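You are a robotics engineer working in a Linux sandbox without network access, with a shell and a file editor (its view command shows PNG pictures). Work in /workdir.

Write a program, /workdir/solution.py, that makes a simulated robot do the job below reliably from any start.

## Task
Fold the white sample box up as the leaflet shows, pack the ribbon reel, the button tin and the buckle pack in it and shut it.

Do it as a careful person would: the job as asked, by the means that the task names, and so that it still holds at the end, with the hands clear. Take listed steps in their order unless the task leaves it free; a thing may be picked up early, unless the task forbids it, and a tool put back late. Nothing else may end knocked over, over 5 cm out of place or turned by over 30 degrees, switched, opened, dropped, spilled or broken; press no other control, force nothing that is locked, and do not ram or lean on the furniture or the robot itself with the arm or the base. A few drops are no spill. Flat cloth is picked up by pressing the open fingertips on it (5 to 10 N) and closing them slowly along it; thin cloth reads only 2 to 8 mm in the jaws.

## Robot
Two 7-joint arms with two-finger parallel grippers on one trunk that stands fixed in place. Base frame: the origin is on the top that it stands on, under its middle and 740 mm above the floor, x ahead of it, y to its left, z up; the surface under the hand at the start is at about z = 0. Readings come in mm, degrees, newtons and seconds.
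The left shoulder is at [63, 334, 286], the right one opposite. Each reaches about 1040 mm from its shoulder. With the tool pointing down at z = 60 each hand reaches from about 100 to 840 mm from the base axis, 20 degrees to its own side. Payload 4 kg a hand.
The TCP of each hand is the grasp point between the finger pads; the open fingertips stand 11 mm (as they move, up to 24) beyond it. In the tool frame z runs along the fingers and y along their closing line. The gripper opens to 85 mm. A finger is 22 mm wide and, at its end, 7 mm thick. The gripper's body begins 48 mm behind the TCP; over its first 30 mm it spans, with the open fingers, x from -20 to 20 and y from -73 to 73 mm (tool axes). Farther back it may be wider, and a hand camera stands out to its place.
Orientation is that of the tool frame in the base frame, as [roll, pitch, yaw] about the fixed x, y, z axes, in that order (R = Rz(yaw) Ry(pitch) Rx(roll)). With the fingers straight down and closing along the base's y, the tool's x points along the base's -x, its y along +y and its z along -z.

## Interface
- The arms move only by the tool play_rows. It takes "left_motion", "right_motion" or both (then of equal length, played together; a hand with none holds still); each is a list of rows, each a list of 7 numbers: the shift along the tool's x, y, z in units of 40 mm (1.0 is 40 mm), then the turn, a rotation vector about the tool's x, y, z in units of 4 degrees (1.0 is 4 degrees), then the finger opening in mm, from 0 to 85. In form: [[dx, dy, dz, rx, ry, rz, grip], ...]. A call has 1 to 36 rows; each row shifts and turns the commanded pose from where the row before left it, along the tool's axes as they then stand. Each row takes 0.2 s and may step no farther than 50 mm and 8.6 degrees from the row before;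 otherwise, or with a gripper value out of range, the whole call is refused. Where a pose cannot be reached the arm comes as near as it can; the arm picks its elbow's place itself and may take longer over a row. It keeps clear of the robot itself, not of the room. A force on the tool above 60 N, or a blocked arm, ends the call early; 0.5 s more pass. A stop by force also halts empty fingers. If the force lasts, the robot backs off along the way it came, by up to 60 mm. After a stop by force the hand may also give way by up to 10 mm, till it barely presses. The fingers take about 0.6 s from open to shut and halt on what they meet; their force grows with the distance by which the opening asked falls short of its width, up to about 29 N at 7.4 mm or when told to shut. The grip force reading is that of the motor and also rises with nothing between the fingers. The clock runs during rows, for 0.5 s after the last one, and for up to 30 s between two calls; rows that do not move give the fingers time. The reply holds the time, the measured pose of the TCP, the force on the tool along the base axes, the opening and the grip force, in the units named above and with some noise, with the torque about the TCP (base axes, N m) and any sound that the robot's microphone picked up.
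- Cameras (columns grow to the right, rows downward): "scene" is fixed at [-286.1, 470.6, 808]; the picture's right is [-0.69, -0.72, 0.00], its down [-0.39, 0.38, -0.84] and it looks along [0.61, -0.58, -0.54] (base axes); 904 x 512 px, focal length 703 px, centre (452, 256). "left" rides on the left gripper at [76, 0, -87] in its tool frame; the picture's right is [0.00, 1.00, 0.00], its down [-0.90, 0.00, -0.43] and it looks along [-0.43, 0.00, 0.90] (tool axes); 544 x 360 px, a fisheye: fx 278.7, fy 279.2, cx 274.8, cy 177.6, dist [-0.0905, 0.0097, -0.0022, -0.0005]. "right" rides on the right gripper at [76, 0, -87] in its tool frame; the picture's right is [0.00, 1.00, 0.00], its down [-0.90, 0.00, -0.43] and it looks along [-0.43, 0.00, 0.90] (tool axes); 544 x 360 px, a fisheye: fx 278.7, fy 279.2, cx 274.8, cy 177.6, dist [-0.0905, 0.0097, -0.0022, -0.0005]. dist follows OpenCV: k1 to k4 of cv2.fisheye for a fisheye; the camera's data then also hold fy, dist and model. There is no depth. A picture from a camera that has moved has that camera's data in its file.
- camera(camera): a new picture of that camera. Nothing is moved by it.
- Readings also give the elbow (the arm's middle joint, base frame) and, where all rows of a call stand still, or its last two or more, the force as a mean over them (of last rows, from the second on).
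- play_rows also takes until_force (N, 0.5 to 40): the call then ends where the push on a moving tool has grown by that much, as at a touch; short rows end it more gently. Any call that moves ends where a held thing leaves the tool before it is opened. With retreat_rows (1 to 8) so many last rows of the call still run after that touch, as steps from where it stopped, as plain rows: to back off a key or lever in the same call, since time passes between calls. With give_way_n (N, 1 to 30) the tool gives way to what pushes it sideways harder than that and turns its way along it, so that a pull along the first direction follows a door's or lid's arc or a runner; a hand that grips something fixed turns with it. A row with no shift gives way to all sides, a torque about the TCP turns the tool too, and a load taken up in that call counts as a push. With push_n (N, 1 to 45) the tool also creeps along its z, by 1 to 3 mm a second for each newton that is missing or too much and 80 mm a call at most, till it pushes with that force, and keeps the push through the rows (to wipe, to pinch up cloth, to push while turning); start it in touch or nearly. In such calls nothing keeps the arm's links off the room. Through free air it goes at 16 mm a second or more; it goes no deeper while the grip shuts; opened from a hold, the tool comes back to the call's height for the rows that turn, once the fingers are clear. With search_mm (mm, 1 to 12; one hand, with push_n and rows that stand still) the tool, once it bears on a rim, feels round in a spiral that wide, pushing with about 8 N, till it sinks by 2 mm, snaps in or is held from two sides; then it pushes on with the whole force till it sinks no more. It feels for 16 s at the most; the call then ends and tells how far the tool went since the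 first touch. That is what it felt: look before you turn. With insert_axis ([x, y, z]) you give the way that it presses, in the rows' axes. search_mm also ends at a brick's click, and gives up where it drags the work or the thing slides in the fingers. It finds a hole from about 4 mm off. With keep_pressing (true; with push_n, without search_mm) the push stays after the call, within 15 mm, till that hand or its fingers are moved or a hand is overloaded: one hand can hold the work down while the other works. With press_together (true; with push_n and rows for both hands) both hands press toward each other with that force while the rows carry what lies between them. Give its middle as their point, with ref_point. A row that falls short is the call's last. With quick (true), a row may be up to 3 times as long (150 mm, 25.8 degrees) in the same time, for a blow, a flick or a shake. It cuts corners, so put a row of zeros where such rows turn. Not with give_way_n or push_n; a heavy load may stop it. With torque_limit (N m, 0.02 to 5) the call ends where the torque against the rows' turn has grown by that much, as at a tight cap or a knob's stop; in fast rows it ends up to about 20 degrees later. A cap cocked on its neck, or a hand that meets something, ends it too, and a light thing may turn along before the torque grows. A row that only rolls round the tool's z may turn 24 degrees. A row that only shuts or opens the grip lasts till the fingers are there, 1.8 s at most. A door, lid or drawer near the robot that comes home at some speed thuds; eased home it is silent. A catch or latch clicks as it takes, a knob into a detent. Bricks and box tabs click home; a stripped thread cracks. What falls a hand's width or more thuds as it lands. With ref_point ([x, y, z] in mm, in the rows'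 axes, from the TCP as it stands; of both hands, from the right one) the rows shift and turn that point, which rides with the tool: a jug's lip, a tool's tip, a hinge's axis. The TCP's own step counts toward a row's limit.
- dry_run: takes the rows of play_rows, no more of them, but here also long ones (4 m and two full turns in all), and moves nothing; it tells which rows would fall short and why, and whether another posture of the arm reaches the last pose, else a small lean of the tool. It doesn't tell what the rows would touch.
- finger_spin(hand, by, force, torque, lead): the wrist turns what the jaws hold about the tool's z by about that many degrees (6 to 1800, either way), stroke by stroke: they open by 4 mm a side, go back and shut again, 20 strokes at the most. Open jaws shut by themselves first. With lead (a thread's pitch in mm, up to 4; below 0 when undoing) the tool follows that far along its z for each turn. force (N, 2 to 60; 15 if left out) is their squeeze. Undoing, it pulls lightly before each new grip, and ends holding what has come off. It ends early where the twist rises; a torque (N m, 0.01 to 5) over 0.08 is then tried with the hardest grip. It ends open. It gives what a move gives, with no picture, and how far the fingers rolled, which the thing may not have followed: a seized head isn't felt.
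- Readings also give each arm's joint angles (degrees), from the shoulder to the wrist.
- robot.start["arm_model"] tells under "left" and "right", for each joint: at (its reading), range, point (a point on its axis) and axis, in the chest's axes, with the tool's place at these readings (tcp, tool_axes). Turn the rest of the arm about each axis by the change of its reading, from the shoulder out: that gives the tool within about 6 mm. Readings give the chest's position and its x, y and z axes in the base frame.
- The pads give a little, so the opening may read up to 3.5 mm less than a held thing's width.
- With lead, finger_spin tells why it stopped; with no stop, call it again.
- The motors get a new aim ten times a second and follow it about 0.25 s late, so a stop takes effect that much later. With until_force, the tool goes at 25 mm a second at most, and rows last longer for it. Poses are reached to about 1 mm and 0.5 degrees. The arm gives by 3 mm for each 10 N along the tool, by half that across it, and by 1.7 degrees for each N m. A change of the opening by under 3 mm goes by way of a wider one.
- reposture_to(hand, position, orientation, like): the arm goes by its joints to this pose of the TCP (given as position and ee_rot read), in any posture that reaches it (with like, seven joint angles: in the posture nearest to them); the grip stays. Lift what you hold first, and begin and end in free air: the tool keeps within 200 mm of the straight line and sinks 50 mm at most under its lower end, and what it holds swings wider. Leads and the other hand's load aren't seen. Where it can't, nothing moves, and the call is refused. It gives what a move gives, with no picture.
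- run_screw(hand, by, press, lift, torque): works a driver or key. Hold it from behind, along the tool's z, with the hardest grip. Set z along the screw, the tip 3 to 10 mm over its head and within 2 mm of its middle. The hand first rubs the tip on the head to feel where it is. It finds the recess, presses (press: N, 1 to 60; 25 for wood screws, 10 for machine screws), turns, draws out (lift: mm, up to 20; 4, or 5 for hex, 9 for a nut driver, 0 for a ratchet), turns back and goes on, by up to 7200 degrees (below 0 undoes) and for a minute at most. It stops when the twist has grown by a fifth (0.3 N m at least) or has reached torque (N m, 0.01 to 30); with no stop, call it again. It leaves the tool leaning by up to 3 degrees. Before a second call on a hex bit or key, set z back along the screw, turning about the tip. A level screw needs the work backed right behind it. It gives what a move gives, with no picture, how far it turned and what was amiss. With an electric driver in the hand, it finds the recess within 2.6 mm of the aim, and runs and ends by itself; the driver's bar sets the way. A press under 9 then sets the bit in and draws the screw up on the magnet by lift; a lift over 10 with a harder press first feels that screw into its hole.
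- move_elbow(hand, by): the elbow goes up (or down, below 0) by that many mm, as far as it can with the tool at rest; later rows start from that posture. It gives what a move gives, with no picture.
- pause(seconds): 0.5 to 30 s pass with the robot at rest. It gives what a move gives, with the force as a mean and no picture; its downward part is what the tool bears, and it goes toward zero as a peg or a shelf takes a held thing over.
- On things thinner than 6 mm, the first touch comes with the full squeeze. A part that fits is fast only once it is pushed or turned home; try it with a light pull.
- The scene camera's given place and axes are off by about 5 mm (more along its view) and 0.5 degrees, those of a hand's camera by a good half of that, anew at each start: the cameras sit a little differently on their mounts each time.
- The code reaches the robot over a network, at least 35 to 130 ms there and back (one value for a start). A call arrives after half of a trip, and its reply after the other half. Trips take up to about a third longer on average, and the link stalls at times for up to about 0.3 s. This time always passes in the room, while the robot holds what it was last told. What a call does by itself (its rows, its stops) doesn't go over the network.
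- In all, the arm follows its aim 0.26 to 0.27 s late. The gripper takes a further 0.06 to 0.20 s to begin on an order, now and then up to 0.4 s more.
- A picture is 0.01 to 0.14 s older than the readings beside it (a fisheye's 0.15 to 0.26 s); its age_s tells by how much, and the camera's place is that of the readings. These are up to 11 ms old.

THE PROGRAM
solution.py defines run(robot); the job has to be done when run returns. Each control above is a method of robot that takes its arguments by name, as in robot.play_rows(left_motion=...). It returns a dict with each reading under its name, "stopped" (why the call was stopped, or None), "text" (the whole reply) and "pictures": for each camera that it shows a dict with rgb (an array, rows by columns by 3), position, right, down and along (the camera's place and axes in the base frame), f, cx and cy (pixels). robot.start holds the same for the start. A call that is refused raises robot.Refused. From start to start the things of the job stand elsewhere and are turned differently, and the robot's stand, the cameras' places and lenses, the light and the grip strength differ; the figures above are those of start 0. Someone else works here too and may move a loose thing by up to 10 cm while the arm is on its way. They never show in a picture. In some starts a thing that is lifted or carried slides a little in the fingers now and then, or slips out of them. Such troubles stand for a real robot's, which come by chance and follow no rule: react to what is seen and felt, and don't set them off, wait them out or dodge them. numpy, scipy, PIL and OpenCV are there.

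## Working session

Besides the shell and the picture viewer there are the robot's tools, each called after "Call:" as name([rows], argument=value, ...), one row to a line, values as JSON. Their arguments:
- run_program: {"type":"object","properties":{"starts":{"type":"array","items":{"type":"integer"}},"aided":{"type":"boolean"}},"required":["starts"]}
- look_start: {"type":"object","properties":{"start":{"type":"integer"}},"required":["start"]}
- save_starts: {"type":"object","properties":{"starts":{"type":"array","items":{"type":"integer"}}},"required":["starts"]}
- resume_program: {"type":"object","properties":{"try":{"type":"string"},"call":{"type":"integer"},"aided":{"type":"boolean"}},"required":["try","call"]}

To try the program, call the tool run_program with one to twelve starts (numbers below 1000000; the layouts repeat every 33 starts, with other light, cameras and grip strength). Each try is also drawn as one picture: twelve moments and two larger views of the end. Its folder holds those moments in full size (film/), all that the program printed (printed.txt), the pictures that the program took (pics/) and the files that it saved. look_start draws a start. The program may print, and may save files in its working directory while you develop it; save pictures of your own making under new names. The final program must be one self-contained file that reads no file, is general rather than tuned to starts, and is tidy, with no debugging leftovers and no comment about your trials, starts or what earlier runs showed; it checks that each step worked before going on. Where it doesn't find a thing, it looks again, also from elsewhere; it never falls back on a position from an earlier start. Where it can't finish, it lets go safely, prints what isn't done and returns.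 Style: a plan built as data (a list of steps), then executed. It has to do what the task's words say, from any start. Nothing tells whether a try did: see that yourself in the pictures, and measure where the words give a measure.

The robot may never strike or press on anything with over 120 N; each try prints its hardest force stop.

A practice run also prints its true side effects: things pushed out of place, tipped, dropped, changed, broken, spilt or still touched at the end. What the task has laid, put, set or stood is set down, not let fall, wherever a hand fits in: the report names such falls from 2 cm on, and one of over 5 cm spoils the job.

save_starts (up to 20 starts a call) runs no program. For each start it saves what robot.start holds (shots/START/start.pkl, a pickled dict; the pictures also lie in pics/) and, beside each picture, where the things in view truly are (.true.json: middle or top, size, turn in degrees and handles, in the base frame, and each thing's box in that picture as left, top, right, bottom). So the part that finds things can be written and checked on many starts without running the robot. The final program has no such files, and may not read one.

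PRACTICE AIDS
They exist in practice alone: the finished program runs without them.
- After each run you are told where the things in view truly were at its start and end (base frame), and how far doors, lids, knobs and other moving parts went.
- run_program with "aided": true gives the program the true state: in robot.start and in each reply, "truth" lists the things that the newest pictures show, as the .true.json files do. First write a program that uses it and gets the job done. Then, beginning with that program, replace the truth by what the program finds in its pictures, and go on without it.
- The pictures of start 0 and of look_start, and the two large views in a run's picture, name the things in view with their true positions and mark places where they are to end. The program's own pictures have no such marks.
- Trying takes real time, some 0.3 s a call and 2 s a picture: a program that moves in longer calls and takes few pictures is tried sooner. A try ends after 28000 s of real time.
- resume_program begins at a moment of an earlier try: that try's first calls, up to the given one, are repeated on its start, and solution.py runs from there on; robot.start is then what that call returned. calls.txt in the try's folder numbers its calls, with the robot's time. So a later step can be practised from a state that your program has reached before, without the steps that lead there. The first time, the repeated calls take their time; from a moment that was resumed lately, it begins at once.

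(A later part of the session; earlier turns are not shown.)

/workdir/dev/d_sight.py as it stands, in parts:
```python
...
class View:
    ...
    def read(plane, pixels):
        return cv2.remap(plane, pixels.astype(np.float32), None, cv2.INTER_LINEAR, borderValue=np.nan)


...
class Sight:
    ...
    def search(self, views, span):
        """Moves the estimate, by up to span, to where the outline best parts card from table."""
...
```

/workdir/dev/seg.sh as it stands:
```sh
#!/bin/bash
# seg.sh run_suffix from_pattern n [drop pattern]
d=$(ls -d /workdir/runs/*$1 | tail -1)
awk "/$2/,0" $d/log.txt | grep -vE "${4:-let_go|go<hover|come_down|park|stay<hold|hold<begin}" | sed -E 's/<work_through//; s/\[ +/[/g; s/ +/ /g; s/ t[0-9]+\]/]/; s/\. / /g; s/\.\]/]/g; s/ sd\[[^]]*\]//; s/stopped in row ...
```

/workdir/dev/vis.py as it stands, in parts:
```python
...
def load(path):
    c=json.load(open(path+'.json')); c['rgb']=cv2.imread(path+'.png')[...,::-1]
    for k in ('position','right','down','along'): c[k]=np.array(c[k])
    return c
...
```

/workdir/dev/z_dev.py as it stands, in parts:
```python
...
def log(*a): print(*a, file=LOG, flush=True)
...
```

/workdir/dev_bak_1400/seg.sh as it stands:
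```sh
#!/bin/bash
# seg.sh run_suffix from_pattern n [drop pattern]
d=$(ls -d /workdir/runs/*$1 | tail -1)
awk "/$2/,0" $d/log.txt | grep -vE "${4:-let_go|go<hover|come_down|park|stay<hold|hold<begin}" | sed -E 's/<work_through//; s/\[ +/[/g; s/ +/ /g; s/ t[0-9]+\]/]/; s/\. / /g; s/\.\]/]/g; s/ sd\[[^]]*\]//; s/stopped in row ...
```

Call:
run_program(starts=[33,36,47,50,34,38,49,55], aided=true)

```text
start 33: the program ran to its end; ended at 709 s after 512 calls; force stops 0; side effects: none; picture: runs/068_start33/film.png
truly, at the start (base frame, mm): white sample box middle [462.0, -267.0, 2.0], turned 12.0 degrees; ribbon reel middle [793.0, -621.0, 19.0], turned 44.0 degrees; white sample box inside top [461.0, -265.0, 3.0], turned 12.0 degrees; button tin middle [735.0, -559.0, 18.0], turned 44.0 degrees; buckle pack middle [667.0, -488.0, 18.0], turned 44.0 degrees; sample box leaflet middle [281.0, -534.0, 133.0], turned 152.0 degrees; white sample box left front ear middle [366.0, -402.0, 2.0], turned to -0.0 degrees (shut 90.0, open 0.0); white sample box left side middle [342.0, -292.0, 2.0], turned to 0.0 degrees (shut 90.0, open 0.0); white sample box right lid wing middle [525.0, -26.0, 2.0], turned to 0.0 degrees (shut 90.0, open 0.0); white sample box wall top middle [491.0, -405.0, 2.0], turned to -0.0 degrees (shut 90.0, open 0.0); white sample box inner wall middle [497.0, -433.0, 2.0], turned to -0.0 degrees (shut 90.0, open 0.0); white sample box front wall middle [485.0, -377.0, 2.0], turned to -0.0 degrees (shut 90.0, open 0.0); white sample box right back ear middle [558.0, -132.0, 2.0], turned to 0.0 degrees (shut 90.0, open 0.0); white sample box lid middle [416.0, -52.0, 2.0], turned to -0.0 degrees (shut 90.0, open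 0.0); white sample box lid flap middle [395.0, 48.0, 2.0], turned to 0.0 degrees (shut 90.0, open 0.0); white sample box back wall middle [438.0, -157.0, 2.0], turned to -0.0 degrees (shut 90.0, open 0.0)
truly, at the end (base frame, mm): white sample box middle [399.0, -119.0, 2.0], turned -138.0 degrees; ribbon reel middle [426.0, -83.0, 13.0], turned 100.0 degrees; white sample box inside top [400.0, -120.0, 3.0], turned -138.0 degrees; button tin middle [363.0, -139.0, 12.0], turned -59.0 degrees; buckle pack middle [426.0, -148.0, 12.0], turned -48.0 degrees; white sample box left back ear middle [507.0, -137.0, 27.0], turned to 85.0 degrees (shut 90.0, open 0.0); white sample box right back ear middle [405.0, -228.0, 27.0], turned to 85.6 degrees (shut 90.0, open 0.0); white sample box back wall middle [473.0, -201.0, 10.0], turned to 18.5 degrees (shut 90.0, open 0.0); white sample box left side middle [471.0, -54.0, 27.0], turned to 89.9 degrees (shut 90.0, open 0.0); white sample box right side middle [327.0, -183.0, 27.0], turned to 90.1 degrees (shut 90.0, open 0.0); white sample box wall top middle [343.0, -56.0, 52.0], turned to 93.5 degrees (shut 90.0, open 0.0); white sample box inner wall middle [346.0, -59.0, 27.0], turned to 85.7 degrees (shut 90.0, open 0.0); white sample box front wall middle [341.0, -54.0, 27.0], turned to 89.5 degrees (shut 90.0, open 0.0); white sample box left front ear middle [393.0, -12.0, 27.0], turned to 89.6 degrees (shut 90.0, open 0.0); white sample box lid middle [541.0, -277.0, 42.0], turned to -1.5 degrees (shut 90.0, open 0.0); white sample box left lid wing middle [605.0, -217.0, 61.0], turned to 100.8 degrees (shut 90.0, open 0.0)
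truly, parts that move: white sample box left front ear turns from 90 (shut) to 0 (open) degrees: -0 at the start, -77 to 144.6 on the way, 89.6 at the end; white sample box left side turns from 90 (shut) to 0 (open) degrees: 0 at the start, 0 to 160.5 on the way, 89.9 at the end; white sample box right lid wing turns from 90 (shut) to 0 (open) degrees: 0 at the start, 0 to 169.3 on the way, 97.3 at the end; white sample box wall top turns from 90 (shut) to 0 (open) degrees: -0 at the start, -0 to 96.9 on the way, 93.5 at the end; white sample box inner wall turns from 90 (shut) to 0 (open) degrees: -0 at the start, -1.1 to 108.6 on the way, 85.7 at the end; white sample box front wall turns from 90 (shut) to 0 (open) degrees: -0 at the start, -0 to 90.5 on the way, 89.5 at the end; white sample box right back ear turns from 90 (shut) to 0 (open) degrees: 0 at the start, -78.5 to 150.9 on the way, 85.6 at the end; white sample box lid turns from 90 (shut) to 0 (open) degrees: -0 at the start, -1.5 to 9.3 on the way, -1.5 at the end
 line 1643, in begin
    self.hold(other(hand), hold, force)
    ~~~~~~~~~^^^^^^^^^^^^^^^^^^^^^^^^^^
  File "solution.py", line 1627, in hold
    self.make_room(hand, self.run_of(way, "down"))
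                         ~~~~~~~~~~~^^^^^^^^^^^^^
  File "solution.py", line 1416, in run_of
    return posed(self.box, [pose for name in names for pose in way.runs[name]], by)
                                                               ^^^^^^^^
AttributeError: 'NoneType' object has no attribute 'runs'

calls 512 t708 cpu98 slides 1 maxerr 3.5 short 0; 48:rsf:the right side has not stayed where it s; 324:flapf:the flap has not stayed where it should; 461:btp:the button tin slipped from the fingers

start 36: the program ran to its end; ended at 623 s after 473 calls; force stops 0; side effects: none; picture: runs/068_start36/film.png
truly, at the start (base frame, mm): white sample box middle [295.0, 423.0, 2.0], turned 140.0 degrees; ribbon reel middle [529.0, 639.0, 19.0], turned -120.0 degrees; white sample box inside top [294.0, 422.0, 3.0], turned 140.0 degrees; button tin middle [602.0, 596.0, 18.0], turned -120.0 degrees; buckle pack middle [687.0, 546.0, 18.0], turned -120.0 degrees; white sample box inner wall middle [404.0, 552.0, 2.0], turned to -0.0 degrees (shut 90.0, open 0.0); white sample box wall top middle [386.0, 531.0, 2.0], turned to -0.0 degrees (shut 90.0, open 0.0); sample box leaflet middle [533.0, 175.0, 133.0], turned -138.0 degrees; white sample box front wall middle [368.0, 509.0, 2.0], turned to -0.0 degrees (shut 90.0, open 0.0); white sample box left front ear middle [461.0, 430.0, 2.0], turned to -0.0 degrees (shut 90.0, open 0.0); trimmings board middle [611.0, 591.0, 5.0], turned -120.0 degrees; white sample box right front ear middle [274.0, 588.0, 2.0], turned to -0.0 degrees (shut 90.0, open 0.0); white sample box left lid wing middle [237.0, 181.0, 2.0], turned to 0.0 degrees (shut 90.0, open 0.0); white sample box left side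 middle [388.0, 344.0, 2.0], turned to 0.0 degrees (shut 90.0, open 0.0); white sample box left back ear middle [316.0, 259.0, 2.0], turned to 0.0 degrees (shut 90.0, open 0.0); white sample box right side middle [202.0, 502.0, 2.0], turned to 0.0 degrees (shut 90.0, open 0.0)
truly, at the end (base frame, mm): white sample box middle [276.0, 278.0, 2.0], turned -28.0 degrees; ribbon reel middle [239.0, 289.0, 13.0], turned 106.0 degrees; white sample box inside top [277.0, 280.0, 3.0], turned -28.0 degrees; button tin middle [310.0, 250.0, 12.0], turned 61.0 degrees; buckle pack middle [297.0, 311.0, 12.0], turned 62.0 degrees; white sample box right back ear middle [378.0, 323.0, 27.0], turned to 82.3 degrees (shut 90.0, open 0.0); white sample box left back ear middle [257.0, 387.0, 27.0], turned to 82.8 degrees (shut 90.0, open 0.0); white sample box back wall middle [329.0, 376.0, 9.0], turned to 17.8 degrees (shut 90.0, open 0.0); white sample box right side middle [362.0, 233.0, 27.0], turned to 89.5 degrees (shut 90.0, open 0.0); white sample box wall top middle [237.0, 205.0, 52.0], turned to 92.9 degrees (shut 90.0, open 0.0); white sample box left side middle [191.0, 324.0, 27.0], turned to 89.5 degrees (shut 90.0, open 0.0); white sample box inner wall middle [239.0, 208.0, 27.0], turned to 86.3 degrees (shut 90.0, open 0.0); white sample box front wall middle [236.0, 202.0, 27.0], turned to 89.4 degrees (shut 90.0, open 0.0); white sample box right front ear middle [297.0, 173.0, 27.0], turned to 89.6 degrees (shut 90.0, open 0.0); white sample box lid middle [376.0, 467.0, 41.0], turned to -0.6 degrees (shut 90.0, open 0.0); white sample box right lid wing middle [455.0, 422.0, 61.0], turned to 95.0 degrees (shut 90.0, open 0.0)
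truly, parts that move: white sample box inner wall turns from 90 (shut) to 0 (open) degrees: -0 at the start, -1.6 to 110.2 on the way, 86.3 at the end; white sample box wall top turns from 90 (shut) to 0 (open) degrees: -0 at the start, -0.1 to 97.3 on the way, 92.9 at the end; white sample box front wall turns from 90 (shut) to 0 (open) degrees: -0 at the start, -0 to 90.7 on the way, 89.4 at the end; white sample box left front ear turns from 90 (shut) to 0 (open) degrees: -0 at the start, -74.7 to 147.3 on the way, 89.6 at the end; white sample box right front ear turns from 90 (shut) to 0 (open) degrees: -0 at the start, -78.6 to 143.7 on the way, 89.6 at the end; white sample box left lid wing turns from 90 (shut) to 0 (open) degrees: 0 at the start, 0 to 166.7 on the way, 97.3 at the end; white sample box left side turns from 90 (shut) to 0 (open) degrees: 0 at the start, 0 to 159.8 on the way, 89.5 at the end; white sample box left back ear turns from 90 (shut) to 0 (open) degrees: 0 at the start, -74.7 to 147.1 on the way, 82.8 at the end
 line 1643, in begin
    self.hold(other(hand), hold, force)
    ~~~~~~~~~^^^^^^^^^^^^^^^^^^^^^^^^^^
  File "solution.py", line 1627, in hold
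    self.make_room(hand, self.run_of(way, "down"))
                         ~~~~~~~~~~~^^^^^^^^^^^^^
  File "solution.py", line 1416, in run_of
    return posed(self.box, [pose for name in names for pose in way.runs[name]], by)
                                                               ^^^^^^^^
AttributeError: 'NoneType' object has no attribute 'runs'

calls 473 t623 cpu43 slides 2 maxerr 2.3 short 0; 312:flapf:the flap has not stayed where it should

start 47: the program ran to its end; ended at 917 s after 651 calls; force stops 0; side effects: none; picture: runs/068_start47/film.png
truly, at the start (base frame, mm): white sample box middle [40.0, -162.0, 2.0], turned 5.0 degrees; ribbon reel middle [202.0, -506.0, 19.0], turned 158.0 degrees; white sample box inside top [40.0, -161.0, 3.0], turned 5.0 degrees; button tin middle [170.0, -585.0, 18.0], turned 158.0 degrees; buckle pack middle [133.0, -676.0, 18.0], turned 158.0 degrees; trimmings board middle [166.0, -594.0, 5.0], turned 158.0 degrees; white sample box right back ear middle [152.0, -40.0, 2.0], turned to 0.0 degrees (shut 90.0, open 0.0); white sample box right side middle [162.0, -152.0, 2.0], turned to 0.0 degrees (shut 90.0, open 0.0); white sample box right front ear middle [172.0, -264.0, 2.0], turned to -0.0 degrees (shut 90.0, open 0.0); white sample box right lid wing middle [132.0, 69.0, 2.0], turned to 0.0 degrees (shut 90.0, open 0.0); teal t-shirt middle [-278.0, -654.0, 36.0]; sample basket middle [-270.0, -650.0, 30.0], turned 90.0 degrees
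truly, at the end (base frame, mm): white sample box middle [182.0, 198.0, 2.0], turned -152.0 degrees; ribbon reel middle [202.0, -506.0, 19.0], turned 158.0 degrees; white sample box inside top [183.0, 196.0, 3.0], turned -152.0 degrees; button tin middle [170.0, -585.0, 18.0], turned 158.0 degrees; white sample box left side middle [267.0, 243.0, 27.0], turned to 90.0 degrees (shut 90.0, open 0.0); white sample box left back ear middle [283.0, 152.0, 27.0], turned to 81.6 degrees (shut 90.0, open 0.0); white sample box wall top middle [143.0, 272.0, 52.0], turned to 93.4 degrees (shut 90.0, open 0.0); white sample box left lid wing middle [365.0, 43.0, 21.0], turned to 98.5 degrees (shut 90.0, open 0.0); white sample box inner wall middle [144.0, 268.0, 27.0], turned to 85.8 degrees (shut 90.0, open 0.0); white sample box back wall middle [234.0, 98.0, 2.0], turned to -0.4 degrees (shut 90.0, open 0.0); white sample box right back ear middle [162.0, 89.0, 27.0], turned to 82.1 degrees (shut 90.0, open 0.0); white sample box right side middle [97.0, 153.0, 27.0], turned to 90.2 degrees (shut 90.0, open 0.0); white sample box lid middle [284.0, 4.0, 2.0], turned to 0.3 degrees (shut 90.0, open 0.0); white sample box lid flap middle [321.0, -65.0, 22.0], turned to 100.8 degrees (shut 90.0, open 0.0); white sample box right lid wing middle [187.0, -51.0, 2.0], turned to 1.1 degrees (shut 90.0, open 0.0)
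truly, parts that move: white sample box right back ear turns from 90 (shut) to 0 (open) degrees: 0 at the start, -78.1 to 145.7 on the way, 82.1 at the end; white sample box right side turns from 90 (shut) to 0 (open) degrees: 0 at the start, 0 to 160.9 on the way, 90.2 at the end; white sample box right front ear turns from 90 (shut) to 0 (open) degrees: -0 at the start, -78.1 to 147.3 on the way, 89.6 at the end; white sample box right lid wing turns from 90 (shut) to 0 (open) degrees: 0 at the start, 0 to 1.1 on the way, 1.1 at the end; white sample box left side turns from 90 (shut) to 0 (open) degrees: 0 at the start, 0 to 160.6 on the way, 90 at the end; white sample box left back ear turns from 90 (shut) to 0 (open) degrees: 0 at the start, -77.3 to 144.9 on the way, 81.6 at the end; white sample box left front ear turns from 90 (shut) to 0 (open) degrees: -0 at the start, -77.4 to 147.7 on the way, 89.6 at the end; white sample box back wall turns from 90 (shut) to 0 (open) degrees: -0 at the start, -1 to 0.8 on the way, -0.4 at the end
Stopped: the card is not felt where it should be.  Not done: fold: right wing, swing up: back, pack: ribbon reel, pack: button tin, pack: buckle pack, shut: lid.
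calls 651 t917 cpu117 slides 6 maxerr 2.7 short 0; 47:rsf:the right side has not stayed where it s; 140:lsf:the left side has not stayed where it sh; 470:lwf:the left wing has not stayed where it sh; 576:rwf:the right wing has not stayed where it s; 591:rwf:the card is not felt where it should be; 605:rwf:the card is not felt where it should be; 619:rwf:the card is not felt where it should be; 633:rwf:the card is not felt where it should be

start 50: the program ran to its end; ended at 803 s after 572 calls; force stops 0; side effects: none; picture: runs/068_start50/film.png
truly, at the start (base frame, mm): white sample box middle [267.0, -305.0, 2.0], turned 11.0 degrees; ribbon reel middle [283.0, -792.0, 19.0], turned 32.0 degrees; white sample box inside top [266.0, -304.0, 3.0], turned 11.0 degrees; button tin middle [238.0, -720.0, 18.0], turned 32.0 degrees; buckle pack middle [186.0, -637.0, 18.0], turned 32.0 degrees; white sample box right lid wing middle [335.0, -66.0, 2.0], turned to 0.0 degrees (shut 90.0, open 0.0); white sample box right back ear middle [366.0, -173.0, 2.0], turned to 0.0 degrees (shut 90.0, open 0.0); trimmings board middle [232.0, -712.0, 5.0], turned 32.0 degrees; teal t-shirt middle [-128.0, -804.0, 36.0]; sample basket middle [-120.0, -800.0, 30.0], turned 90.0 degrees; white sample box right side middle [387.0, -283.0, 2.0], turned to 0.0 degrees (shut 90.0, open 0.0); white sample box lid middle [226.0, -90.0, 2.0], turned to 0.0 degrees (shut 90.0, open 0.0); white sample box back wall middle [246.0, -195.0, 2.0], turned to -0.0 degrees (shut 90.0, open 0.0); white sample box left front ear middle [168.0, -439.0, 2.0], turned to -0.0 degrees (shut 90.0, open 0.0); white sample box lid flap middle [207.0, 11.0, 2.0], turned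 to 0.0 degrees (shut 90.0, open 0.0); white sample box inner wall middle [298.0, -472.0, 2.0], turned to -0.0 degrees (shut 90.0, open 0.0)
truly, at the end (base frame, mm): white sample box middle [342.0, -9.0, 2.0], turned 6.0 degrees; ribbon reel middle [304.0, -25.0, 13.0], turned 99.0 degrees; white sample box inside top [342.0, -8.0, 3.0], turned 6.0 degrees; button tin middle [388.0, -16.0, 12.0], turned 99.0 degrees; buckle pack middle [340.0, 28.0, 12.0], turned 97.0 degrees; white sample box left back ear middle [265.0, 69.0, 27.0], turned to 82.6 degrees (shut 90.0, open 0.0); white sample box right back ear middle [401.0, 85.0, 27.0], turned to 82.6 degrees (shut 90.0, open 0.0); white sample box back wall middle [330.0, 101.0, 10.0], turned to 18.4 degrees (shut 90.0, open 0.0); white sample box left side middle [246.0, -20.0, 27.0], turned to 89.4 degrees (shut 90.0, open 0.0); white sample box wall top middle [352.0, -92.0, 52.0], turned to 91.9 degrees (shut 90.0, open 0.0); white sample box right side middle [439.0, 2.0, 27.0], turned to 89.4 degrees (shut 90.0, open 0.0); white sample box inner wall middle [351.0, -89.0, 27.0], turned to 87.3 degrees (shut 90.0, open 0.0); white sample box front wall middle [352.0, -96.0, 27.0], turned to 89.4 degrees (shut 90.0, open 0.0); white sample box right front ear middle [419.0, -85.0, 27.0], turned to 89.6 degrees (shut 90.0, open 0.0); white sample box lid middle [319.0, 201.0, 47.0], turned to 2.4 degrees (shut 90.0, open 0.0); white sample box left lid wing middle [231.0, 187.0, 66.0], turned to 99.0 degrees (shut 90.0, open 0.0)
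truly, parts that move: white sample box right lid wing turns from 90 (shut) to 0 (open) degrees: 0 at the start, 0 to 170.5 on the way, 99.9 at the end; white sample box right back ear turns from 90 (shut) to 0 (open) degrees: 0 at the start, -77.1 to 145.3 on the way, 82.6 at the end; white sample box right side turns from 90 (shut) to 0 (open) degrees: 0 at the start, 0 to 160.6 on the way, 89.4 at the end; white sample box lid turns from 90 (shut) to 0 (open) degrees: 0 at the start, -0.4 to 12.9 on the way, 2.4 at the end; white sample box back wall turns from 90 (shut) to 0 (open) degrees: -0 at the start, -0.4 to 57.6 on the way, 18.4 at the end; white sample box left front ear turns from 90 (shut) to 0 (open) degrees: -0 at the start, -76.4 to 146.5 on the way, 89.6 at the end; white sample box lid flap turns from 90 (shut) to 0 (open) degrees: 0 at the start, 0 to 171.6 on the way, 84.6 at the end; white sample box inner wall turns from 90 (shut) to 0 (open) degrees: -0 at the start, -1.6 to 108.9 on the way, 87.3 at the end
 line 1643, in begin
    self.hold(other(hand), hold, force)
    ~~~~~~~~~^^^^^^^^^^^^^^^^^^^^^^^^^^
  File "solution.py", line 1627, in hold
    self.make_room(hand, self.run_of(way, "down"))
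                         ~~~~~~~~~~~^^^^^^^^^^^^^
  File "solution.py", line 1416, in run_of
    return posed(self.box, [pose for name in names for pose in way.runs[name]], by)
                                                               ^^^^^^^^
AttributeError: 'NoneType' object has no attribute 'runs'

calls 572 t802 cpu97 slides 2 maxerr 3.2 short 0; 50:rsf:the right side has not stayed where it s; 315:rwf:the right wing has not stayed where it s; 356:lwf:the left wing has not stayed where it sh

start 34: the program ran to its end; ended at 715 s after 510 calls; force stops 0; side effects: none; picture: runs/068_start34/film.png
truly, at the start (base frame, mm): white sample box middle [501.0, -284.0, 2.0], turned 76.0 degrees; ribbon reel middle [707.0, -631.0, 19.0], turned -23.0 degrees; white sample box inside top [499.0, -284.0, 3.0], turned 76.0 degrees; button tin middle [740.0, -553.0, 18.0], turned -23.0 degrees; buckle pack middle [778.0, -463.0, 18.0], turned -23.0 degrees; white sample box right lid wing middle [312.0, -122.0, 2.0], turned to 0.0 degrees (shut 90.0, open 0.0); white sample box right back ear middle [422.0, -139.0, 2.0], turned to 0.0 degrees (shut 90.0, open 0.0); sample box leaflet middle [270.0, -576.0, 133.0], turned 139.0 degrees; white sample box left side middle [471.0, -403.0, 2.0], turned to 0.0 degrees (shut 90.0, open 0.0); white sample box left back ear middle [363.0, -376.0, 2.0], turned to 0.0 degrees (shut 90.0, open 0.0); white sample box right side middle [530.0, -166.0, 2.0], turned to 0.0 degrees (shut 90.0, open 0.0); white sample box lid middle [288.0, -232.0, 2.0], turned to 0.0 degrees (shut 90.0, open 0.0); white sample box back wall middle [392.0, -257.0, 2.0], turned to -0.0 degrees (shut 90.0, open 0.0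); white sample box left front ear middle [580.0, -430.0, 2.0], turned to -0.0 degrees (shut 90.0, open 0.0); white sample box left lid wing middle [258.0, -339.0, 2.0], turned to 0.0 degrees (shut 90.0, open 0.0); white sample box lid flap middle [188.0, -207.0, 2.0], turned to 0.0 degrees (shut 90.0, open 0.0)
truly, at the end (base frame, mm): white sample box middle [394.0, -152.0, 2.0], turned -146.0 degrees; ribbon reel middle [425.0, -121.0, 13.0], turned -18.0 degrees; white sample box inside top [395.0, -153.0, 3.0], turned -146.0 degrees; button tin middle [356.0, -166.0, 12.0], turned -93.0 degrees; buckle pack middle [416.0, -186.0, 12.0], turned -55.0 degrees; white sample box right back ear middle [386.0, -262.0, 27.0], turned to 82.9 degrees (shut 90.0, open 0.0); white sample box left back ear middle [500.0, -185.0, 27.0], turned to 82.8 degrees (shut 90.0, open 0.0); white sample box back wall middle [456.0, -244.0, 9.0], turned to 17.5 degrees (shut 90.0, open 0.0); white sample box right side middle [314.0, -206.0, 27.0], turned to 89.2 degrees (shut 90.0, open 0.0); white sample box left side middle [474.0, -98.0, 27.0], turned to 89.1 degrees (shut 90.0, open 0.0); white sample box wall top middle [347.0, -83.0, 53.0], turned to 89.5 degrees (shut 90.0, open 0.0); white sample box inner wall middle [349.0, -86.0, 28.0], turned to 89.7 degrees (shut 90.0, open 0.0); white sample box front wall middle [345.0, -80.0, 27.0], turned to 89.4 degrees (shut 90.0, open 0.0); white sample box right front ear middle [291.0, -121.0, 27.0], turned to 89.6 degrees (shut 90.0, open 0.0); white sample box left front ear middle [403.0, -45.0, 27.0], turned to 89.6 degrees (shut 90.0, open 0.0); white sample box lid middle [514.0, -329.0, 39.0], turned to -1.7 degrees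 (shut 90.0, open 0.0)
truly, parts that move: white sample box right lid wing turns from 90 (shut) to 0 (open) degrees: 0 at the start, 0 to 169.4 on the way, 98 at the end; white sample box right back ear turns from 90 (shut) to 0 (open) degrees: 0 at the start, -75 to 146.5 on the way, 82.9 at the end; white sample box left side turns from 90 (shut) to 0 (open) degrees: 0 at the start, 0 to 160.2 on the way, 89.1 at the end; white sample box left back ear turns from 90 (shut) to 0 (open) degrees: 0 at the start, -75.7 to 146.6 on the way, 82.8 at the end; white sample box right side turns from 90 (shut) to 0 (open) degrees: 0 at the start, 0 to 159.9 on the way, 89.2 at the end; white sample box lid turns from 90 (shut) to 0 (open) degrees: 0 at the start, -1.7 to 10.8 on the way, -1.7 at the end; white sample box back wall turns from 90 (shut) to 0 (open) degrees: -0 at the start, -0.4 to 58.2 on the way, 17.5 at the end; white sample box left front ear turns from 90 (shut) to 0 (open) degrees: -0 at the start, -75.8 to 146.6 on the way, 89.6 at the end
 line 1643, in begin
    self.hold(other(hand), hold, force)
    ~~~~~~~~~^^^^^^^^^^^^^^^^^^^^^^^^^^
  File "solution.py", line 1627, in hold
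    self.make_room(hand, self.run_of(way, "down"))
                         ~~~~~~~~~~~^^^^^^^^^^^^^
  File "solution.py", line 1416, in run_of
    return posed(self.box, [pose for name in names for pose in way.runs[name]], by)
                                                               ^^^^^^^^
AttributeError: 'NoneType' object has no attribute 'runs'

calls 510 t714 cpu94 slides 1 maxerr 3.0 short 0; 101:lsf:the left side has not stayed where it sh; 347:flapf:the flap has not stayed where it should

start 38: the program ran to its end; ended at 701 s after 534 calls; force stops 0; side effects: none; picture: runs/068_start38/film.png
truly, at the start (base frame, mm): white sample box middle [321.0, 434.0, 2.0], turned 105.0 degrees; ribbon reel middle [478.0, 697.0, 19.0], turned -135.0 degrees; white sample box inside top [319.0, 434.0, 3.0], turned 105.0 degrees; button tin middle [538.0, 637.0, 18.0], turned -135.0 degrees; buckle pack middle [607.0, 568.0, 18.0], turned -135.0 degrees; white sample box right front ear middle [398.0, 581.0, 2.0], turned to -0.0 degrees (shut 90.0, open 0.0); white sample box inner wall middle [485.0, 478.0, 2.0], turned to -0.0 degrees (shut 90.0, open 0.0); white sample box wall top middle [457.0, 470.0, 2.0], turned to -0.0 degrees (shut 90.0, open 0.0); white sample box front wall middle [429.0, 463.0, 2.0], turned to -0.0 degrees (shut 90.0, open 0.0); sample box leaflet middle [553.0, 112.0, 133.0], turned -121.0 degrees; trimmings board middle [545.0, 630.0, 5.0], turned -135.0 degrees; white sample box right side middle [289.0, 552.0, 2.0], turned to 0.0 degrees (shut 90.0, open 0.0); white sample box left front ear middle [461.0, 345.0, 2.0], turned to -0.0 degrees (shut 90.0, open 0.0); white sample box left side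 middle [352.0, 316.0, 2.0], turned to 0.0 degrees (shut 90.0, open 0.0); white sample box right back ear middle [182.0, 523.0, 2.0], turned to 0.0 degrees (shut 90.0, open 0.0); white sample box back wall middle [212.0, 405.0, 2.0], turned to -0.0 degrees (shut 90.0, open 0.0)
truly, at the end (base frame, mm): white sample box middle [285.0, 230.0, 2.0], turned -31.0 degrees; ribbon reel middle [245.0, 242.0, 13.0], turned 59.0 degrees; white sample box inside top [286.0, 231.0, 3.0], turned -31.0 degrees; button tin middle [319.0, 199.0, 12.0], turned 51.0 degrees; buckle pack middle [306.0, 262.0, 12.0], turned 59.0 degrees; white sample box left back ear middle [270.0, 339.0, 27.0], turned to 83.8 degrees (shut 90.0, open 0.0); white sample box right back ear middle [389.0, 269.0, 27.0], turned to 82.2 degrees (shut 90.0, open 0.0); white sample box back wall middle [342.0, 325.0, 9.0], turned to 17.0 degrees (shut 90.0, open 0.0); white sample box left side middle [202.0, 279.0, 27.0], turned to 89.3 degrees (shut 90.0, open 0.0); white sample box wall top middle [243.0, 158.0, 53.0], turned to 89.4 degrees (shut 90.0, open 0.0); white sample box right side middle [369.0, 180.0, 27.0], turned to 89.1 degrees (shut 90.0, open 0.0); white sample box inner wall middle [245.0, 161.0, 28.0], turned to 89.8 degrees (shut 90.0, open 0.0); white sample box front wall middle [241.0, 155.0, 27.0], turned to 89.4 degrees (shut 90.0, open 0.0); white sample box right front ear middle [301.0, 123.0, 27.0], turned to 89.6 degrees (shut 90.0, open 0.0); white sample box lid middle [394.0, 414.0, 38.0], turned to -1.8 degrees (shut 90.0, open 0.0); white sample box left lid wing middle [317.0, 458.0, 58.0], turned to 97.9 degrees (shut 90.0, open 0.0)
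truly, parts that move: white sample box right front ear turns from 90 (shut) to 0 (open) degrees: -0 at the start, -77.8 to 145.9 on the way, 89.6 at the end; white sample box inner wall turns from 90 (shut) to 0 (open) degrees: -0 at the start, -1.6 to 108.6 on the way, 89.8 at the end; white sample box wall top turns from 90 (shut) to 0 (open) degrees: -0 at the start, -0 to 97.6 on the way, 89.4 at the end; white sample box front wall turns from 90 (shut) to 0 (open) degrees: -0 at the start, -0 to 90.5 on the way, 89.4 at the end; white sample box right side turns from 90 (shut) to 0 (open) degrees: 0 at the start, 0 to 160.7 on the way, 89.1 at the end; white sample box left front ear turns from 90 (shut) to 0 (open) degrees: -0 at the start, -76.5 to 140.8 on the way, 89.6 at the end; white sample box left side turns from 90 (shut) to 0 (open) degrees: 0 at the start, 0 to 160.4 on the way, 89.3 at the end; white sample box right back ear turns from 90 (shut) to 0 (open) degrees: 0 at the start, -77.8 to 145.1 on the way, 82.2 at the end
 line 1643, in begin
    self.hold(other(hand), hold, force)
    ~~~~~~~~~^^^^^^^^^^^^^^^^^^^^^^^^^^
  File "solution.py", line 1627, in hold
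    self.make_room(hand, self.run_of(way, "down"))
                         ~~~~~~~~~~~^^^^^^^^^^^^^
  File "solution.py", line 1416, in run_of
    return posed(self.box, [pose for name in names for pose in way.runs[name]], by)
                                                               ^^^^^^^^
AttributeError: 'NoneType' object has no attribute 'runs'

calls 534 t700 cpu59 slides 2 maxerr 2.2 short 0; 100:lsf:the left side has not stayed where it sh; 370:flapf:the flap has not stayed where it should

start 49: the program ran to its end; ended at 320 s after 176 calls; force stops 0; side effects: none; picture: runs/068_start49/film.png
truly, at the start (base frame, mm): white sample box middle [106.0, 165.0, 2.0], turned -10.0 degrees; ribbon reel middle [234.0, -118.0, 19.0], turned 99.0 degrees; white sample box inside top [107.0, 167.0, 3.0], turned -10.0 degrees; button tin middle [150.0, -132.0, 18.0], turned 99.0 degrees; buckle pack middle [53.0, -147.0, 18.0], turned 99.0 degrees; white sample box right lid wing middle [255.0, 365.0, 2.0], turned to 0.0 degrees (shut 90.0, open 0.0); white sample box right back ear middle [246.0, 254.0, 2.0], turned to 0.0 degrees (shut 90.0, open 0.0); white sample box right side middle [227.0, 144.0, 2.0], turned to 0.0 degrees (shut 90.0, open 0.0); white sample box lid middle [144.0, 381.0, 2.0], turned to 0.0 degrees (shut 90.0, open 0.0); white sample box back wall middle [126.0, 276.0, 2.0], turned to -0.0 degrees (shut 90.0, open 0.0); white sample box lid flap middle [162.0, 482.0, 2.0], turned to 0.0 degrees (shut 90.0, open 0.0); white sample box right front ear middle [207.0, 34.0, 2.0], turned to -0.0 degrees (shut 90.0, open 0.0); trimmings board middle [140.0, -133.0, 5.0], turned 99.0 degrees
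truly, at the end (base frame, mm): white sample box middle [238.0, 171.0, 2.0], turned -7.0 degrees; ribbon reel middle [234.0, -118.0, 19.0], turned 99.0 degrees; white sample box inside top [238.0, 172.0, 3.0], turned -7.0 degrees; button tin middle [150.0, -132.0, 18.0], turned 99.0 degrees; buckle pack middle [53.0, -147.0, 18.0], turned 99.0 degrees; white sample box left front ear middle [104.0, 73.0, 2.0], turned to 0.2 degrees (shut 90.0, open 0.0); white sample box wall top middle [222.0, 30.0, 2.0], turned to 0.0 degrees (shut 90.0, open 0.0); white sample box front wall middle [225.0, 59.0, 2.0], turned to 0.1 degrees (shut 90.0, open 0.0); white sample box inner wall middle [219.0, 2.0, 2.0], turned to 0.0 degrees (shut 90.0, open 0.0); white sample box left side middle [116.0, 184.0, 2.0], turned to 0.5 degrees (shut 90.0, open 0.0); trimmings board middle [140.0, -133.0, 5.0], turned 99.0 degrees; white sample box right front ear middle [346.0, 45.0, 6.0], turned to 0.0 degrees (shut 90.0, open 0.0); white sample box right back ear middle [371.0, 268.0, 6.0], turned to 0.0 degrees (shut 90.0, open 0.0); white sample box left back ear middle [129.0, 295.0, 2.0], turned to 0.2 degrees (shut 90.0, open 0.0); white sample box right lid wing middle [374.0, 379.0, 2.0], turned to 0.2 degrees (shut 90.0, open 0.0); white sample box right side middle [359.0, 157.0, 6.0], turned to 11.0 degrees (shut 90.0, open 0.0)
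truly, parts that move: white sample box right lid wing turns from 90 (shut) to 0 (open) degrees: 0 at the start, 0 to 0.2 on the way, 0.2 at the end; white sample box right back ear turns from 90 (shut) to 0 (open) degrees: 0 at the start, 0 to 0 on the way, 0 at the end; white sample box right side turns from 90 (shut) to 0 (open) degrees: 0 at the start, 0 to 44.8 on the way, 11 at the end; white sample box lid turns from 90 (shut) to 0 (open) degrees: 0 at the start, -0.2 to 0 on the way, -0 at the end; white sample box back wall turns from 90 (shut) to 0 (open) degrees: -0 at the start, -0 to 0.2 on the way, 0 at the end; white sample box lid flap turns from 90 (shut) to 0 (open) degrees: 0 at the start, 0 to 0 on the way, 0 at the end; white sample box right front ear turns from 90 (shut) to 0 (open) degrees: -0 at the start, -0 to 0.1 on the way, 0 at the end; white sample box front wall turns from 90 (shut) to 0 (open) degrees: -0 at the start, -0 to 0.1 on the way, 0.1 at the end
Stopped: the wall is not in the fingers.  Not done: fold: right side, tuck in: left front ear, tuck in: left back ear, tuck in: right front ear, tuck in: right back ear, curl: front, lock: front, fold: left wing, fold: right wing, fold: flap, swing up: back, pack: ribbon reel, pack: button tin, pack: buckle pack, shut: lid.
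calls 176 t320 cpu86 slides 7 maxerr 3.1 short 0; 49:rsf:the right side has not stayed where it s; 92:slide:the wall is not in the fingers; 109:slide:the wall is not in the fingers; 125:slide:the wall is not in the fingers; 140:slide:the wall is not in the fingers; 155:slide:the wall is not in the fingers; 172:slide:the wall is not in the fingers

start 55: the program ran to its end; ended at 777 s after 545 calls; force stops 0; side effects: none; picture: runs/068_start55/film.png
truly, at the start (base frame, mm): white sample box middle [120.0, 161.0, 2.0], turned 176.0 degrees; ribbon reel middle [213.0, 630.0, 19.0], turned -165.0 degrees; white sample box inside top [120.0, 159.0, 3.0], turned 176.0 degrees; button tin middle [235.0, 547.0, 18.0], turned -165.0 degrees; buckle pack middle [261.0, 453.0, 18.0], turned -165.0 degrees; sample box leaflet middle [502.0, 124.0, 133.0], turned -110.0 degrees; teal t-shirt middle [528.0, 604.0, 36.0]; sample basket middle [520.0, 600.0, 30.0], turned -90.0 degrees; white sample box left back ear middle [235.0, 42.0, 2.0], turned to 0.0 degrees (shut 90.0, open 0.0); white sample box left side middle [242.0, 154.0, 2.0], turned to 0.0 degrees (shut 90.0, open 0.0); white sample box left lid wing middle [218.0, -68.0, 2.0], turned to 0.0 degrees (shut 90.0, open 0.0); white sample box left front ear middle [249.0, 266.0, 2.0], turned to -0.0 degrees (shut 90.0, open 0.0); white sample box back wall middle [113.0, 49.0, 2.0], turned to -0.0 degrees (shut 90.0, open 0.0); white sample box lid middle [107.0, -58.0, 2.0], turned to 0.0 degrees (shut 90.0, open 0.0); trimmings board middle [238.0, 538.0, 5.0], turned -165.0 degrees; white sample box front wall middle [127.0, 273.0, 2.0], turned to -0.0 degrees (shut 90.0,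 open 0.0)
truly, at the end (base frame, mm): white sample box middle [280.0, -316.0, 2.0], turned 24.0 degrees; ribbon reel middle [245.0, -340.0, 13.0], turned -65.0 degrees; white sample box inside top [280.0, -314.0, 3.0], turned 24.0 degrees; button tin middle [326.0, -306.0, 12.0], turned -65.0 degrees; buckle pack middle [263.0, -277.0, 12.0], turned 114.0 degrees; white sample box right back ear middle [307.0, -208.0, 27.0], turned to 82.4 degrees (shut 90.0, open 0.0); white sample box left back ear middle [182.0, -265.0, 27.0], turned to 83.3 degrees (shut 90.0, open 0.0); white sample box back wall middle [235.0, -215.0, 10.0], turned to 19.3 degrees (shut 90.0, open 0.0); white sample box right side middle [368.0, -276.0, 27.0], turned to 89.4 degrees (shut 90.0, open 0.0); white sample box wall top middle [315.0, -392.0, 52.0], turned to 92.2 degrees (shut 90.0, open 0.0); white sample box left side middle [192.0, -356.0, 27.0], turned to 89.4 degrees (shut 90.0, open 0.0); white sample box inner wall middle [313.0, -388.0, 27.0], turned to 87.0 degrees (shut 90.0, open 0.0); white sample box front wall middle [316.0, -395.0, 27.0], turned to 89.4 degrees (shut 90.0, open 0.0); white sample box right front ear middle [376.0, -364.0, 27.0], turned to 89.6 degrees (shut 90.0, open 0.0); white sample box lid middle [193.0, -124.0, 49.0], turned to 2.7 degrees (shut 90.0, open 0.0); white sample box right lid wing middle [276.0, -91.0, 68.0], turned to 98.9 degrees (shut 90.0, open 0.0)
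truly, parts that move: white sample box left back ear turns from 90 (shut) to 0 (open) degrees: 0 at the start, -78.4 to 146.8 on the way, 83.3 at the end; white sample box left side turns from 90 (shut) to 0 (open) degrees: 0 at the start, 0 to 161 on the way, 89.4 at the end; white sample box left lid wing turns from 90 (shut) to 0 (open) degrees: 0 at the start, 0 to 170.3 on the way, 98.4 at the end; white sample box left front ear turns from 90 (shut) to 0 (open) degrees: -0 at the start, -78.5 to 149.1 on the way, 89.6 at the end; white sample box back wall turns from 90 (shut) to 0 (open) degrees: -0 at the start, -0.6 to 57.9 on the way, 19.3 at the end; white sample box lid turns from 90 (shut) to 0 (open) degrees: 0 at the start, -0.5 to 11.7 on the way, 2.7 at the end; white sample box front wall turns from 90 (shut) to 0 (open) degrees: -0 at the start, -0 to 90.6 on the way, 89.4 at the end; white sample box wall top turns from 90 (shut) to 0 (open) degrees: -0 at the start, -0 to 96.9 on the way, 92.2 at the end
 line 1643, in begin
    self.hold(other(hand), hold, force)
    ~~~~~~~~~^^^^^^^^^^^^^^^^^^^^^^^^^^
  File "solution.py", line 1627, in hold
    self.make_room(hand, self.run_of(way, "down"))
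                         ~~~~~~~~~~~^^^^^^^^^^^^^
  File "solution.py", line 1416, in run_of
    return posed(self.box, [pose for name in names for pose in way.runs[name]], by)
                                                               ^^^^^^^^
AttributeError: 'NoneType' object has no attribute 'runs'

calls 545 t776 cpu70 slides 4 maxerr 2.3 short 0; 46:lsf:the left side has not stayed where it sh; 161:rsf:the right side has not stayed where it s
```

```bash
cd /workdir; cat > tmp/folds.py <<'EOF'
import re, sys, glob
for d in sorted(glob.glob(f"/workdir/runs/{sys.argv[1]}_start*")):
    text = open(d + "/log.txt").read()
    for part in re.split(r"^== ", text, flags=re.M):
        if part.startswith("fold"):
            name = part.split(" at ")[0][6:]
            L = [l for l in part.splitlines() if "lift_edge<fold" in l and "reach" not in l or "pause<fold" in l or "] move<fold" in l or "] fold" in l]
            lifts = [l for l in part.splitlines() if "move<lift_edge" in l]
            pre = [l for l in part.splitlines() if "] lift_edge<fold" in l]
            def short(l): 
                m = re.search(r"([LR])\[([^\]]*)\] F\[([^\]]*)\].*?(H\d+)? ?(\|.*)", l)
                p, F = ([round(float(x)) for x in m[k].split()] for k in (2, 3))
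                return f"{p} F{F} {m[4] or ''}{m[5][:22]}".replace(", ", ",")
            over = [l for l in part.splitlines() if "] move<fold" in l]
            ok = "!!" not in part
            if lifts and (not ok or len(sys.argv) > 2): print(d[-2:], name[:7], "ok " if ok else "BAD", short(pre[-1]), "->", short(lifts[0]), "->", over and over[0].split("|")[1][:20])
EOF
python3 tmp/folds.py 068; echo; python3 tmp/folds.py 068 all | grep " ok " | head -14
```

```text
33 right s BAD [115,-41,20] F[12,-1,2] H36|  box[ 462. -270.   1 -> [100,-42,55] F[10,-2,4] H36| rs=43 ->  rs=10
33 flap BAD [40,313,20] F[0,12,2] H37|  -> [41,300,51] F[2,11,6] H37| flap=45 ->  flap=10
34 left si BAD [-117,42,20] F[-12,0,2] H36|  -> [-103,42,55] F[-11,-1,3] H36| ls=43 ->  ls=11
34 flap BAD [39,313,20] F[0,12,2] H38|  -> [41,299,52] F[0,12,6] H38| flap=47 ->  flap=10
36 flap BAD [-40,312,20] F[-1,15,3] H29|  -> [-40,300,50] F[-3,13,7] H29| flap=44 ->  flap=10
38 left si BAD [-118,37,20] F[-14,2,3] H40|  -> [-103,38,58] F[-11,1,6] H39| ls=46 ->  ls=10
38 flap BAD [-41,313,21] F[-2,12,3] H38|  -> [-41,300,51] F[-2,12,6] H37| flap=45 ->  flap=10
47 right s BAD [116,40,20] F[15,0,3] H37|  -> [101,41,55] F[12,3,6] H37| rs=43 ->  rs=10
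47 left si BAD [-115,-40,20] F[-13,1,3] H39|  -> [-101,-42,54] F[-12,-2,5] H39| ls=41 box[181. 157.  ->  ls=10
47 left wi BAD [-103,256,20] F[-12,2,5] H37|  -> [-91,256,50] F[-13,0,7] H36| lw=44 ->  lw=10
47 right w BAD [102,258,20] F[12,0,3] H35|  -> [82,257,49] F[0,0,0] H39|  ->  
49 right s BAD [117,42,20] F[12,0,3] H39|  -> [102,42,57] F[12,1,6] H38| rs=44 ->  rs=10
50 right s BAD [115,-43,20] F[14,-3,2] H37|  -> [100,-44,55] F[12,-4,5] H38| rs=40 box[ 264. -310 ->  rs=9
50 right w BAD [104,257,20] F[12,3,2] H37|  -> [92,258,48] F[12,3,4] H37| rw=40 ->  rw=9
50 left wi BAD [-103,207,20] F[-13,-2,4] H36|  -> [-93,207,49] F[-12,-1,5] H37| lw=42 ->  lw=10
55 left si BAD [-117,-40,21] F[-12,0,2] H39|  -> [-102,-40,56] F[-12,0,4] H38| ls=44 ->  ls=10
55 right s BAD [117,-40,20] F[12,-1,4] H37|  -> [102,-40,56] F[10,-2,4] H36| rs=44 ->  rs=11

33 left si ok  [-117,-40,20] F[-13,-2,6] H38|  -> [-102,-40,54] F[-10,-2,3] H37| ls=41 box[ 462. -267 ->  lfe=-26 ls=147 lbe=
33 right s ok  [117,41,21] F[13,3,5] H36|  -> [98,40,55] F[6,0,1] H37| rs=54 ->  rbe=-25 rfe=-25 rs=
33 right w ok  [105,256,20] F[12,0,6] H37|  -> [92,257,50] F[12,1,5] H37| rw=43 ->  rw=169
33 left wi ok  [-101,257,20] F[-13,2,1] H36| lw=0 -> [-88,258,51] F[-10,2,3] H37| lw=45 ->  lw=172
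33 flap ok  [-40,309,21] F[-3,15,2] H36|  -> [-40,290,49] F[-1,6,3] H36| flap=61 ->  flap=167
34 right s ok  [116,41,20] F[12,2,5] H37|  -> [101,42,56] F[10,1,4] H37| rs=42 ->  rbe=-26 rs=147 rfe=
34 left si ok  [-114,40,23] F[-13,1,2] H36|  -> [-95,40,55] F[-6,1,2] H37| ls=56 ->  ls=143 lbe=-15 lfe=
34 right w ok  [105,254,21] F[13,1,4] H36|  -> [93,255,49] F[12,1,4] H36| rw=41 ->  rw=169
34 left wi ok  [-100,259,22] F[-13,3,0] H36| lw=2 -> [-86,258,52] F[-9,1,5] H37| lw=44 ->  lw=172
34 flap ok  [-41,310,21] F[-2,13,2] H36|  -> [-41,292,49] F[1,5,2] H37| flap=59 ->  flap=168
36 left si ok  [-114,-42,20] F[-12,-2,3] H28|  -> [-98,-43,55] F[-11,-2,4] H27| ls=42 box[293. 432.  ->  lfe=-20 ls=145 lbe=
36 right s ok  [117,-40,21] F[13,0,4] H37|  -> [101,-42,56] F[11,-2,5] H38| rs=43 ->  rfe=-28 rs=148 rbe=
36 left wi ok  [-104,256,20] F[-12,1,5] H27|  -> [-90,257,48] F[-10,3,1] H27| lw=38 ->  lw=166
36 right w ok  [98,258,20] F[12,2,2] H28|  -> [85,259,49] F[10,2,3] H27| rw=41 ->  rw=169
```

```bash
cd /workdir; D='let_go|go<hover|come_down|park|stay<hold|hold<begin|reach<|raise_el|begin<|lift_edge'; W=150 dev/seg.sh 068_start49 "== fold: right side" 16 "$D"; echo;  W=190 dev/seg.sh 068_start47 "== fold: right wing at call 5[89]" 12 'park|search|likel'
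```

```text
== fold: right side at call 15, box [105 166.2 350 ]
 fit@20 share 0.98 n323 moved[0.3 -0.7 0 ] ERR[-0.7 0.5 0 ] 
 [22] move<reach L[-2.3 -54.3 39.1] F[0.1 0 0.5] g0 | 
 fit@30 share 0.97 n232 moved[-0.1 -1.2 -0 ] ERR[-0.8 -0.7 -0 ] 
 DRY every row is in reach
 [32] move<begin R[130 37.9 44 ] F[-0.1 0.3 -0.1] g60 H38 | 
 [33] move<reach R[126.8 39.5 27 ] F[0.6 -0.2 -0.9] g60 H38 | 
 [34] move<reach R[126 41.3 24.7] F[0.4 -0.4 -0.4] g60 H39 | 
 [35] move<reach R[125.5 40.1 25.8] F[-0.3 0.2 0.2] g60 H40 | 
 [42] pause<fold R[101.5 42.3 56.9] F[11.4 1.4 5.3] g62 H38 | 
 [43] move<fold R[35.6 38.6 38.7] F[-0.4 0 -0.5] g36 E35/71 H38 | rs=10
 [44] move<fold R[45.1 39.9 41.9] F[0.2 -0.1 0.3] g36 E35/68 H38 | 
 [45] pause<let_set R[45 39.8 41.8] F[0.1 -0.2 -0.1] g36 E35/68 H39 | 
 [46] move<let_set R[89.8 39.6 97.2] F[0.4 0.7 -0.3] g36 E35/63 H39 | 
 favours -0.56
!! fold: Trouble the right side has not stayed where it should

== fold: right wing at call 584, box [180.1 197.8 -151.9]
 [585] go<hover L[-59.2 198.1 126.8] F[-0.4 0.1 0.3] g0 | 
 fit@588 share 0.85 n260 moved[0 0.3 0 ] ERR[-0.9 1.1 0.2] 
 [589] move<come_down L[-56.6 197.4 66.6] F[0.2 1 -0.1] g0 E91/15 | 
 [590] move<reach L[-50.3 212 42.3] F[0.8 0 -0.1] g0 E105/15 | 
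 [591] touch<come_down L[-50.8 213 23.2] F[0.8 1.9 2.6] g0 E127/15 | tilt10
!! fold: Trouble the card is not felt where it should be
 [592] release L[-49.7 212.3 103 ] F[0.8 -0.3 0.1] g0 | 
 [593] release R[31.5 209.5 390.6] F[0.3 -0.1 0.2] g36 | 
 fit@598 share 0.84 n374 moved[0.3 0 -0.1] ERR[-0.6 0.1 0.1] 
== fold: right wing at call 598, box [180.4 198.1 -151.9]
 [599] go<hover L[-58.3 196.5 126.3] F[0.2 0.4 -0.3] g0 | 
```

```bash
cd /workdir; awk '/!! fold/,0' runs/068_start49/log.txt | grep -vE "park|let_go" | sed -E 's/\[ +/[/g; s/ +/ /g; s/ sd\[[^]]*\]//' | cut -c1-200 | head -12; python3 - <<'EOF'
import pickle, glob, numpy as np
s = pickle.load(open(sorted(glob.glob("/workdir/runs/068_start47/state*.pkl"))[-1], "rb")); print(s["room"][:3])
EOF
grep -E "^== slide" runs/068_start47/log.txt | sed -E 's/\[ +/[/g; s/ +/ /g' | cut -c1-250; ls runs/068_start47/film
```

```text
!! fold: Trouble the right side has not stayed where it should
 [50 t74] release<work_through R[90.5 40.3 110.3] F[-0.3 -0.5 0.2] g36 E35/64 H39 | 
 likeliest {'right side': 30} true {'right side': 10}
 fit@58 share 0.66 n254 moved[-0.1 0.1 0.3] ERR[0.1 -1.6 0.3] rs:29/10
 search moved [-0.9 2.1 -0.2]
 likeliest {} true {'right side': 10}
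 fit@58 share 0.93 n262 moved[0.6 -1.2 0.5] ERR[0. -0.8 0.3] rs:0/10
== slide right [0. 0. 27.] [105. 165.2 350.3]->[245. 165.2 350.3] (8)
 [59 t97] go<hover R[-2.5 -0. 126.7] F[-0.5 0.5 -0.3] g0 | 
 likeliest {'right side': 90} true {'right side': 10}
 fit@62 share 0.75 n279 moved[-0.1 -0. 0.1] ERR[-0.1 -0.8 0.3] rs:90/10
 [63 t99] move<come_down R[0.4 0.5 67.2] F[0.4 -0.2 0.3] g0 | 
(array([-100., -138.,   90.]), array([-153. , -210. ,   94.5]), array([ 164.66666667, -596.        ,  158.        ]))
== slide left [96.5 0. 52. ] [38.3 -162.5 5.4]->[178.3 157.5 -34.6] (17)
== slide left [96.5 0. 52. ] [181. 157.2 -33.3]->[181. 117.2 -33.3] (3)
== slide left [96.5 0. 52. ] [182.5 117.1 -33.5]->[202.5 -62.9 -168.5] (28)
== slide right [-96.5 55.1 49.8] [200.7 -64.5 -167.7]->[120.7 155.5 -77.7] (23) left [96.5 0. 52. ] [120.7 155.5 -77.7]->[200.7 215.5 -7.7] (16)
== slide left [96.5 45. 52. ] [202.5 219.5 -7.7]->[42.5 -160.5 -62.7] (25)
== slide left [96.5 55.1 49.8] [43.5 -161.7 -63.3]->[123.5 -161.7 -103.3] (9) right [-96.5 0. 52. ] [123.5 -161.7 -103.3]->[183.5 198.3 -153.3] (26)
00_0s.png
01_83s.png
02_243s.png
03_374s.png
04_464s.png
05_560s.png
06_678s.png
07_734s.png
08_811s.png
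09_855s.png
10_895s.png
11_917s.png
```

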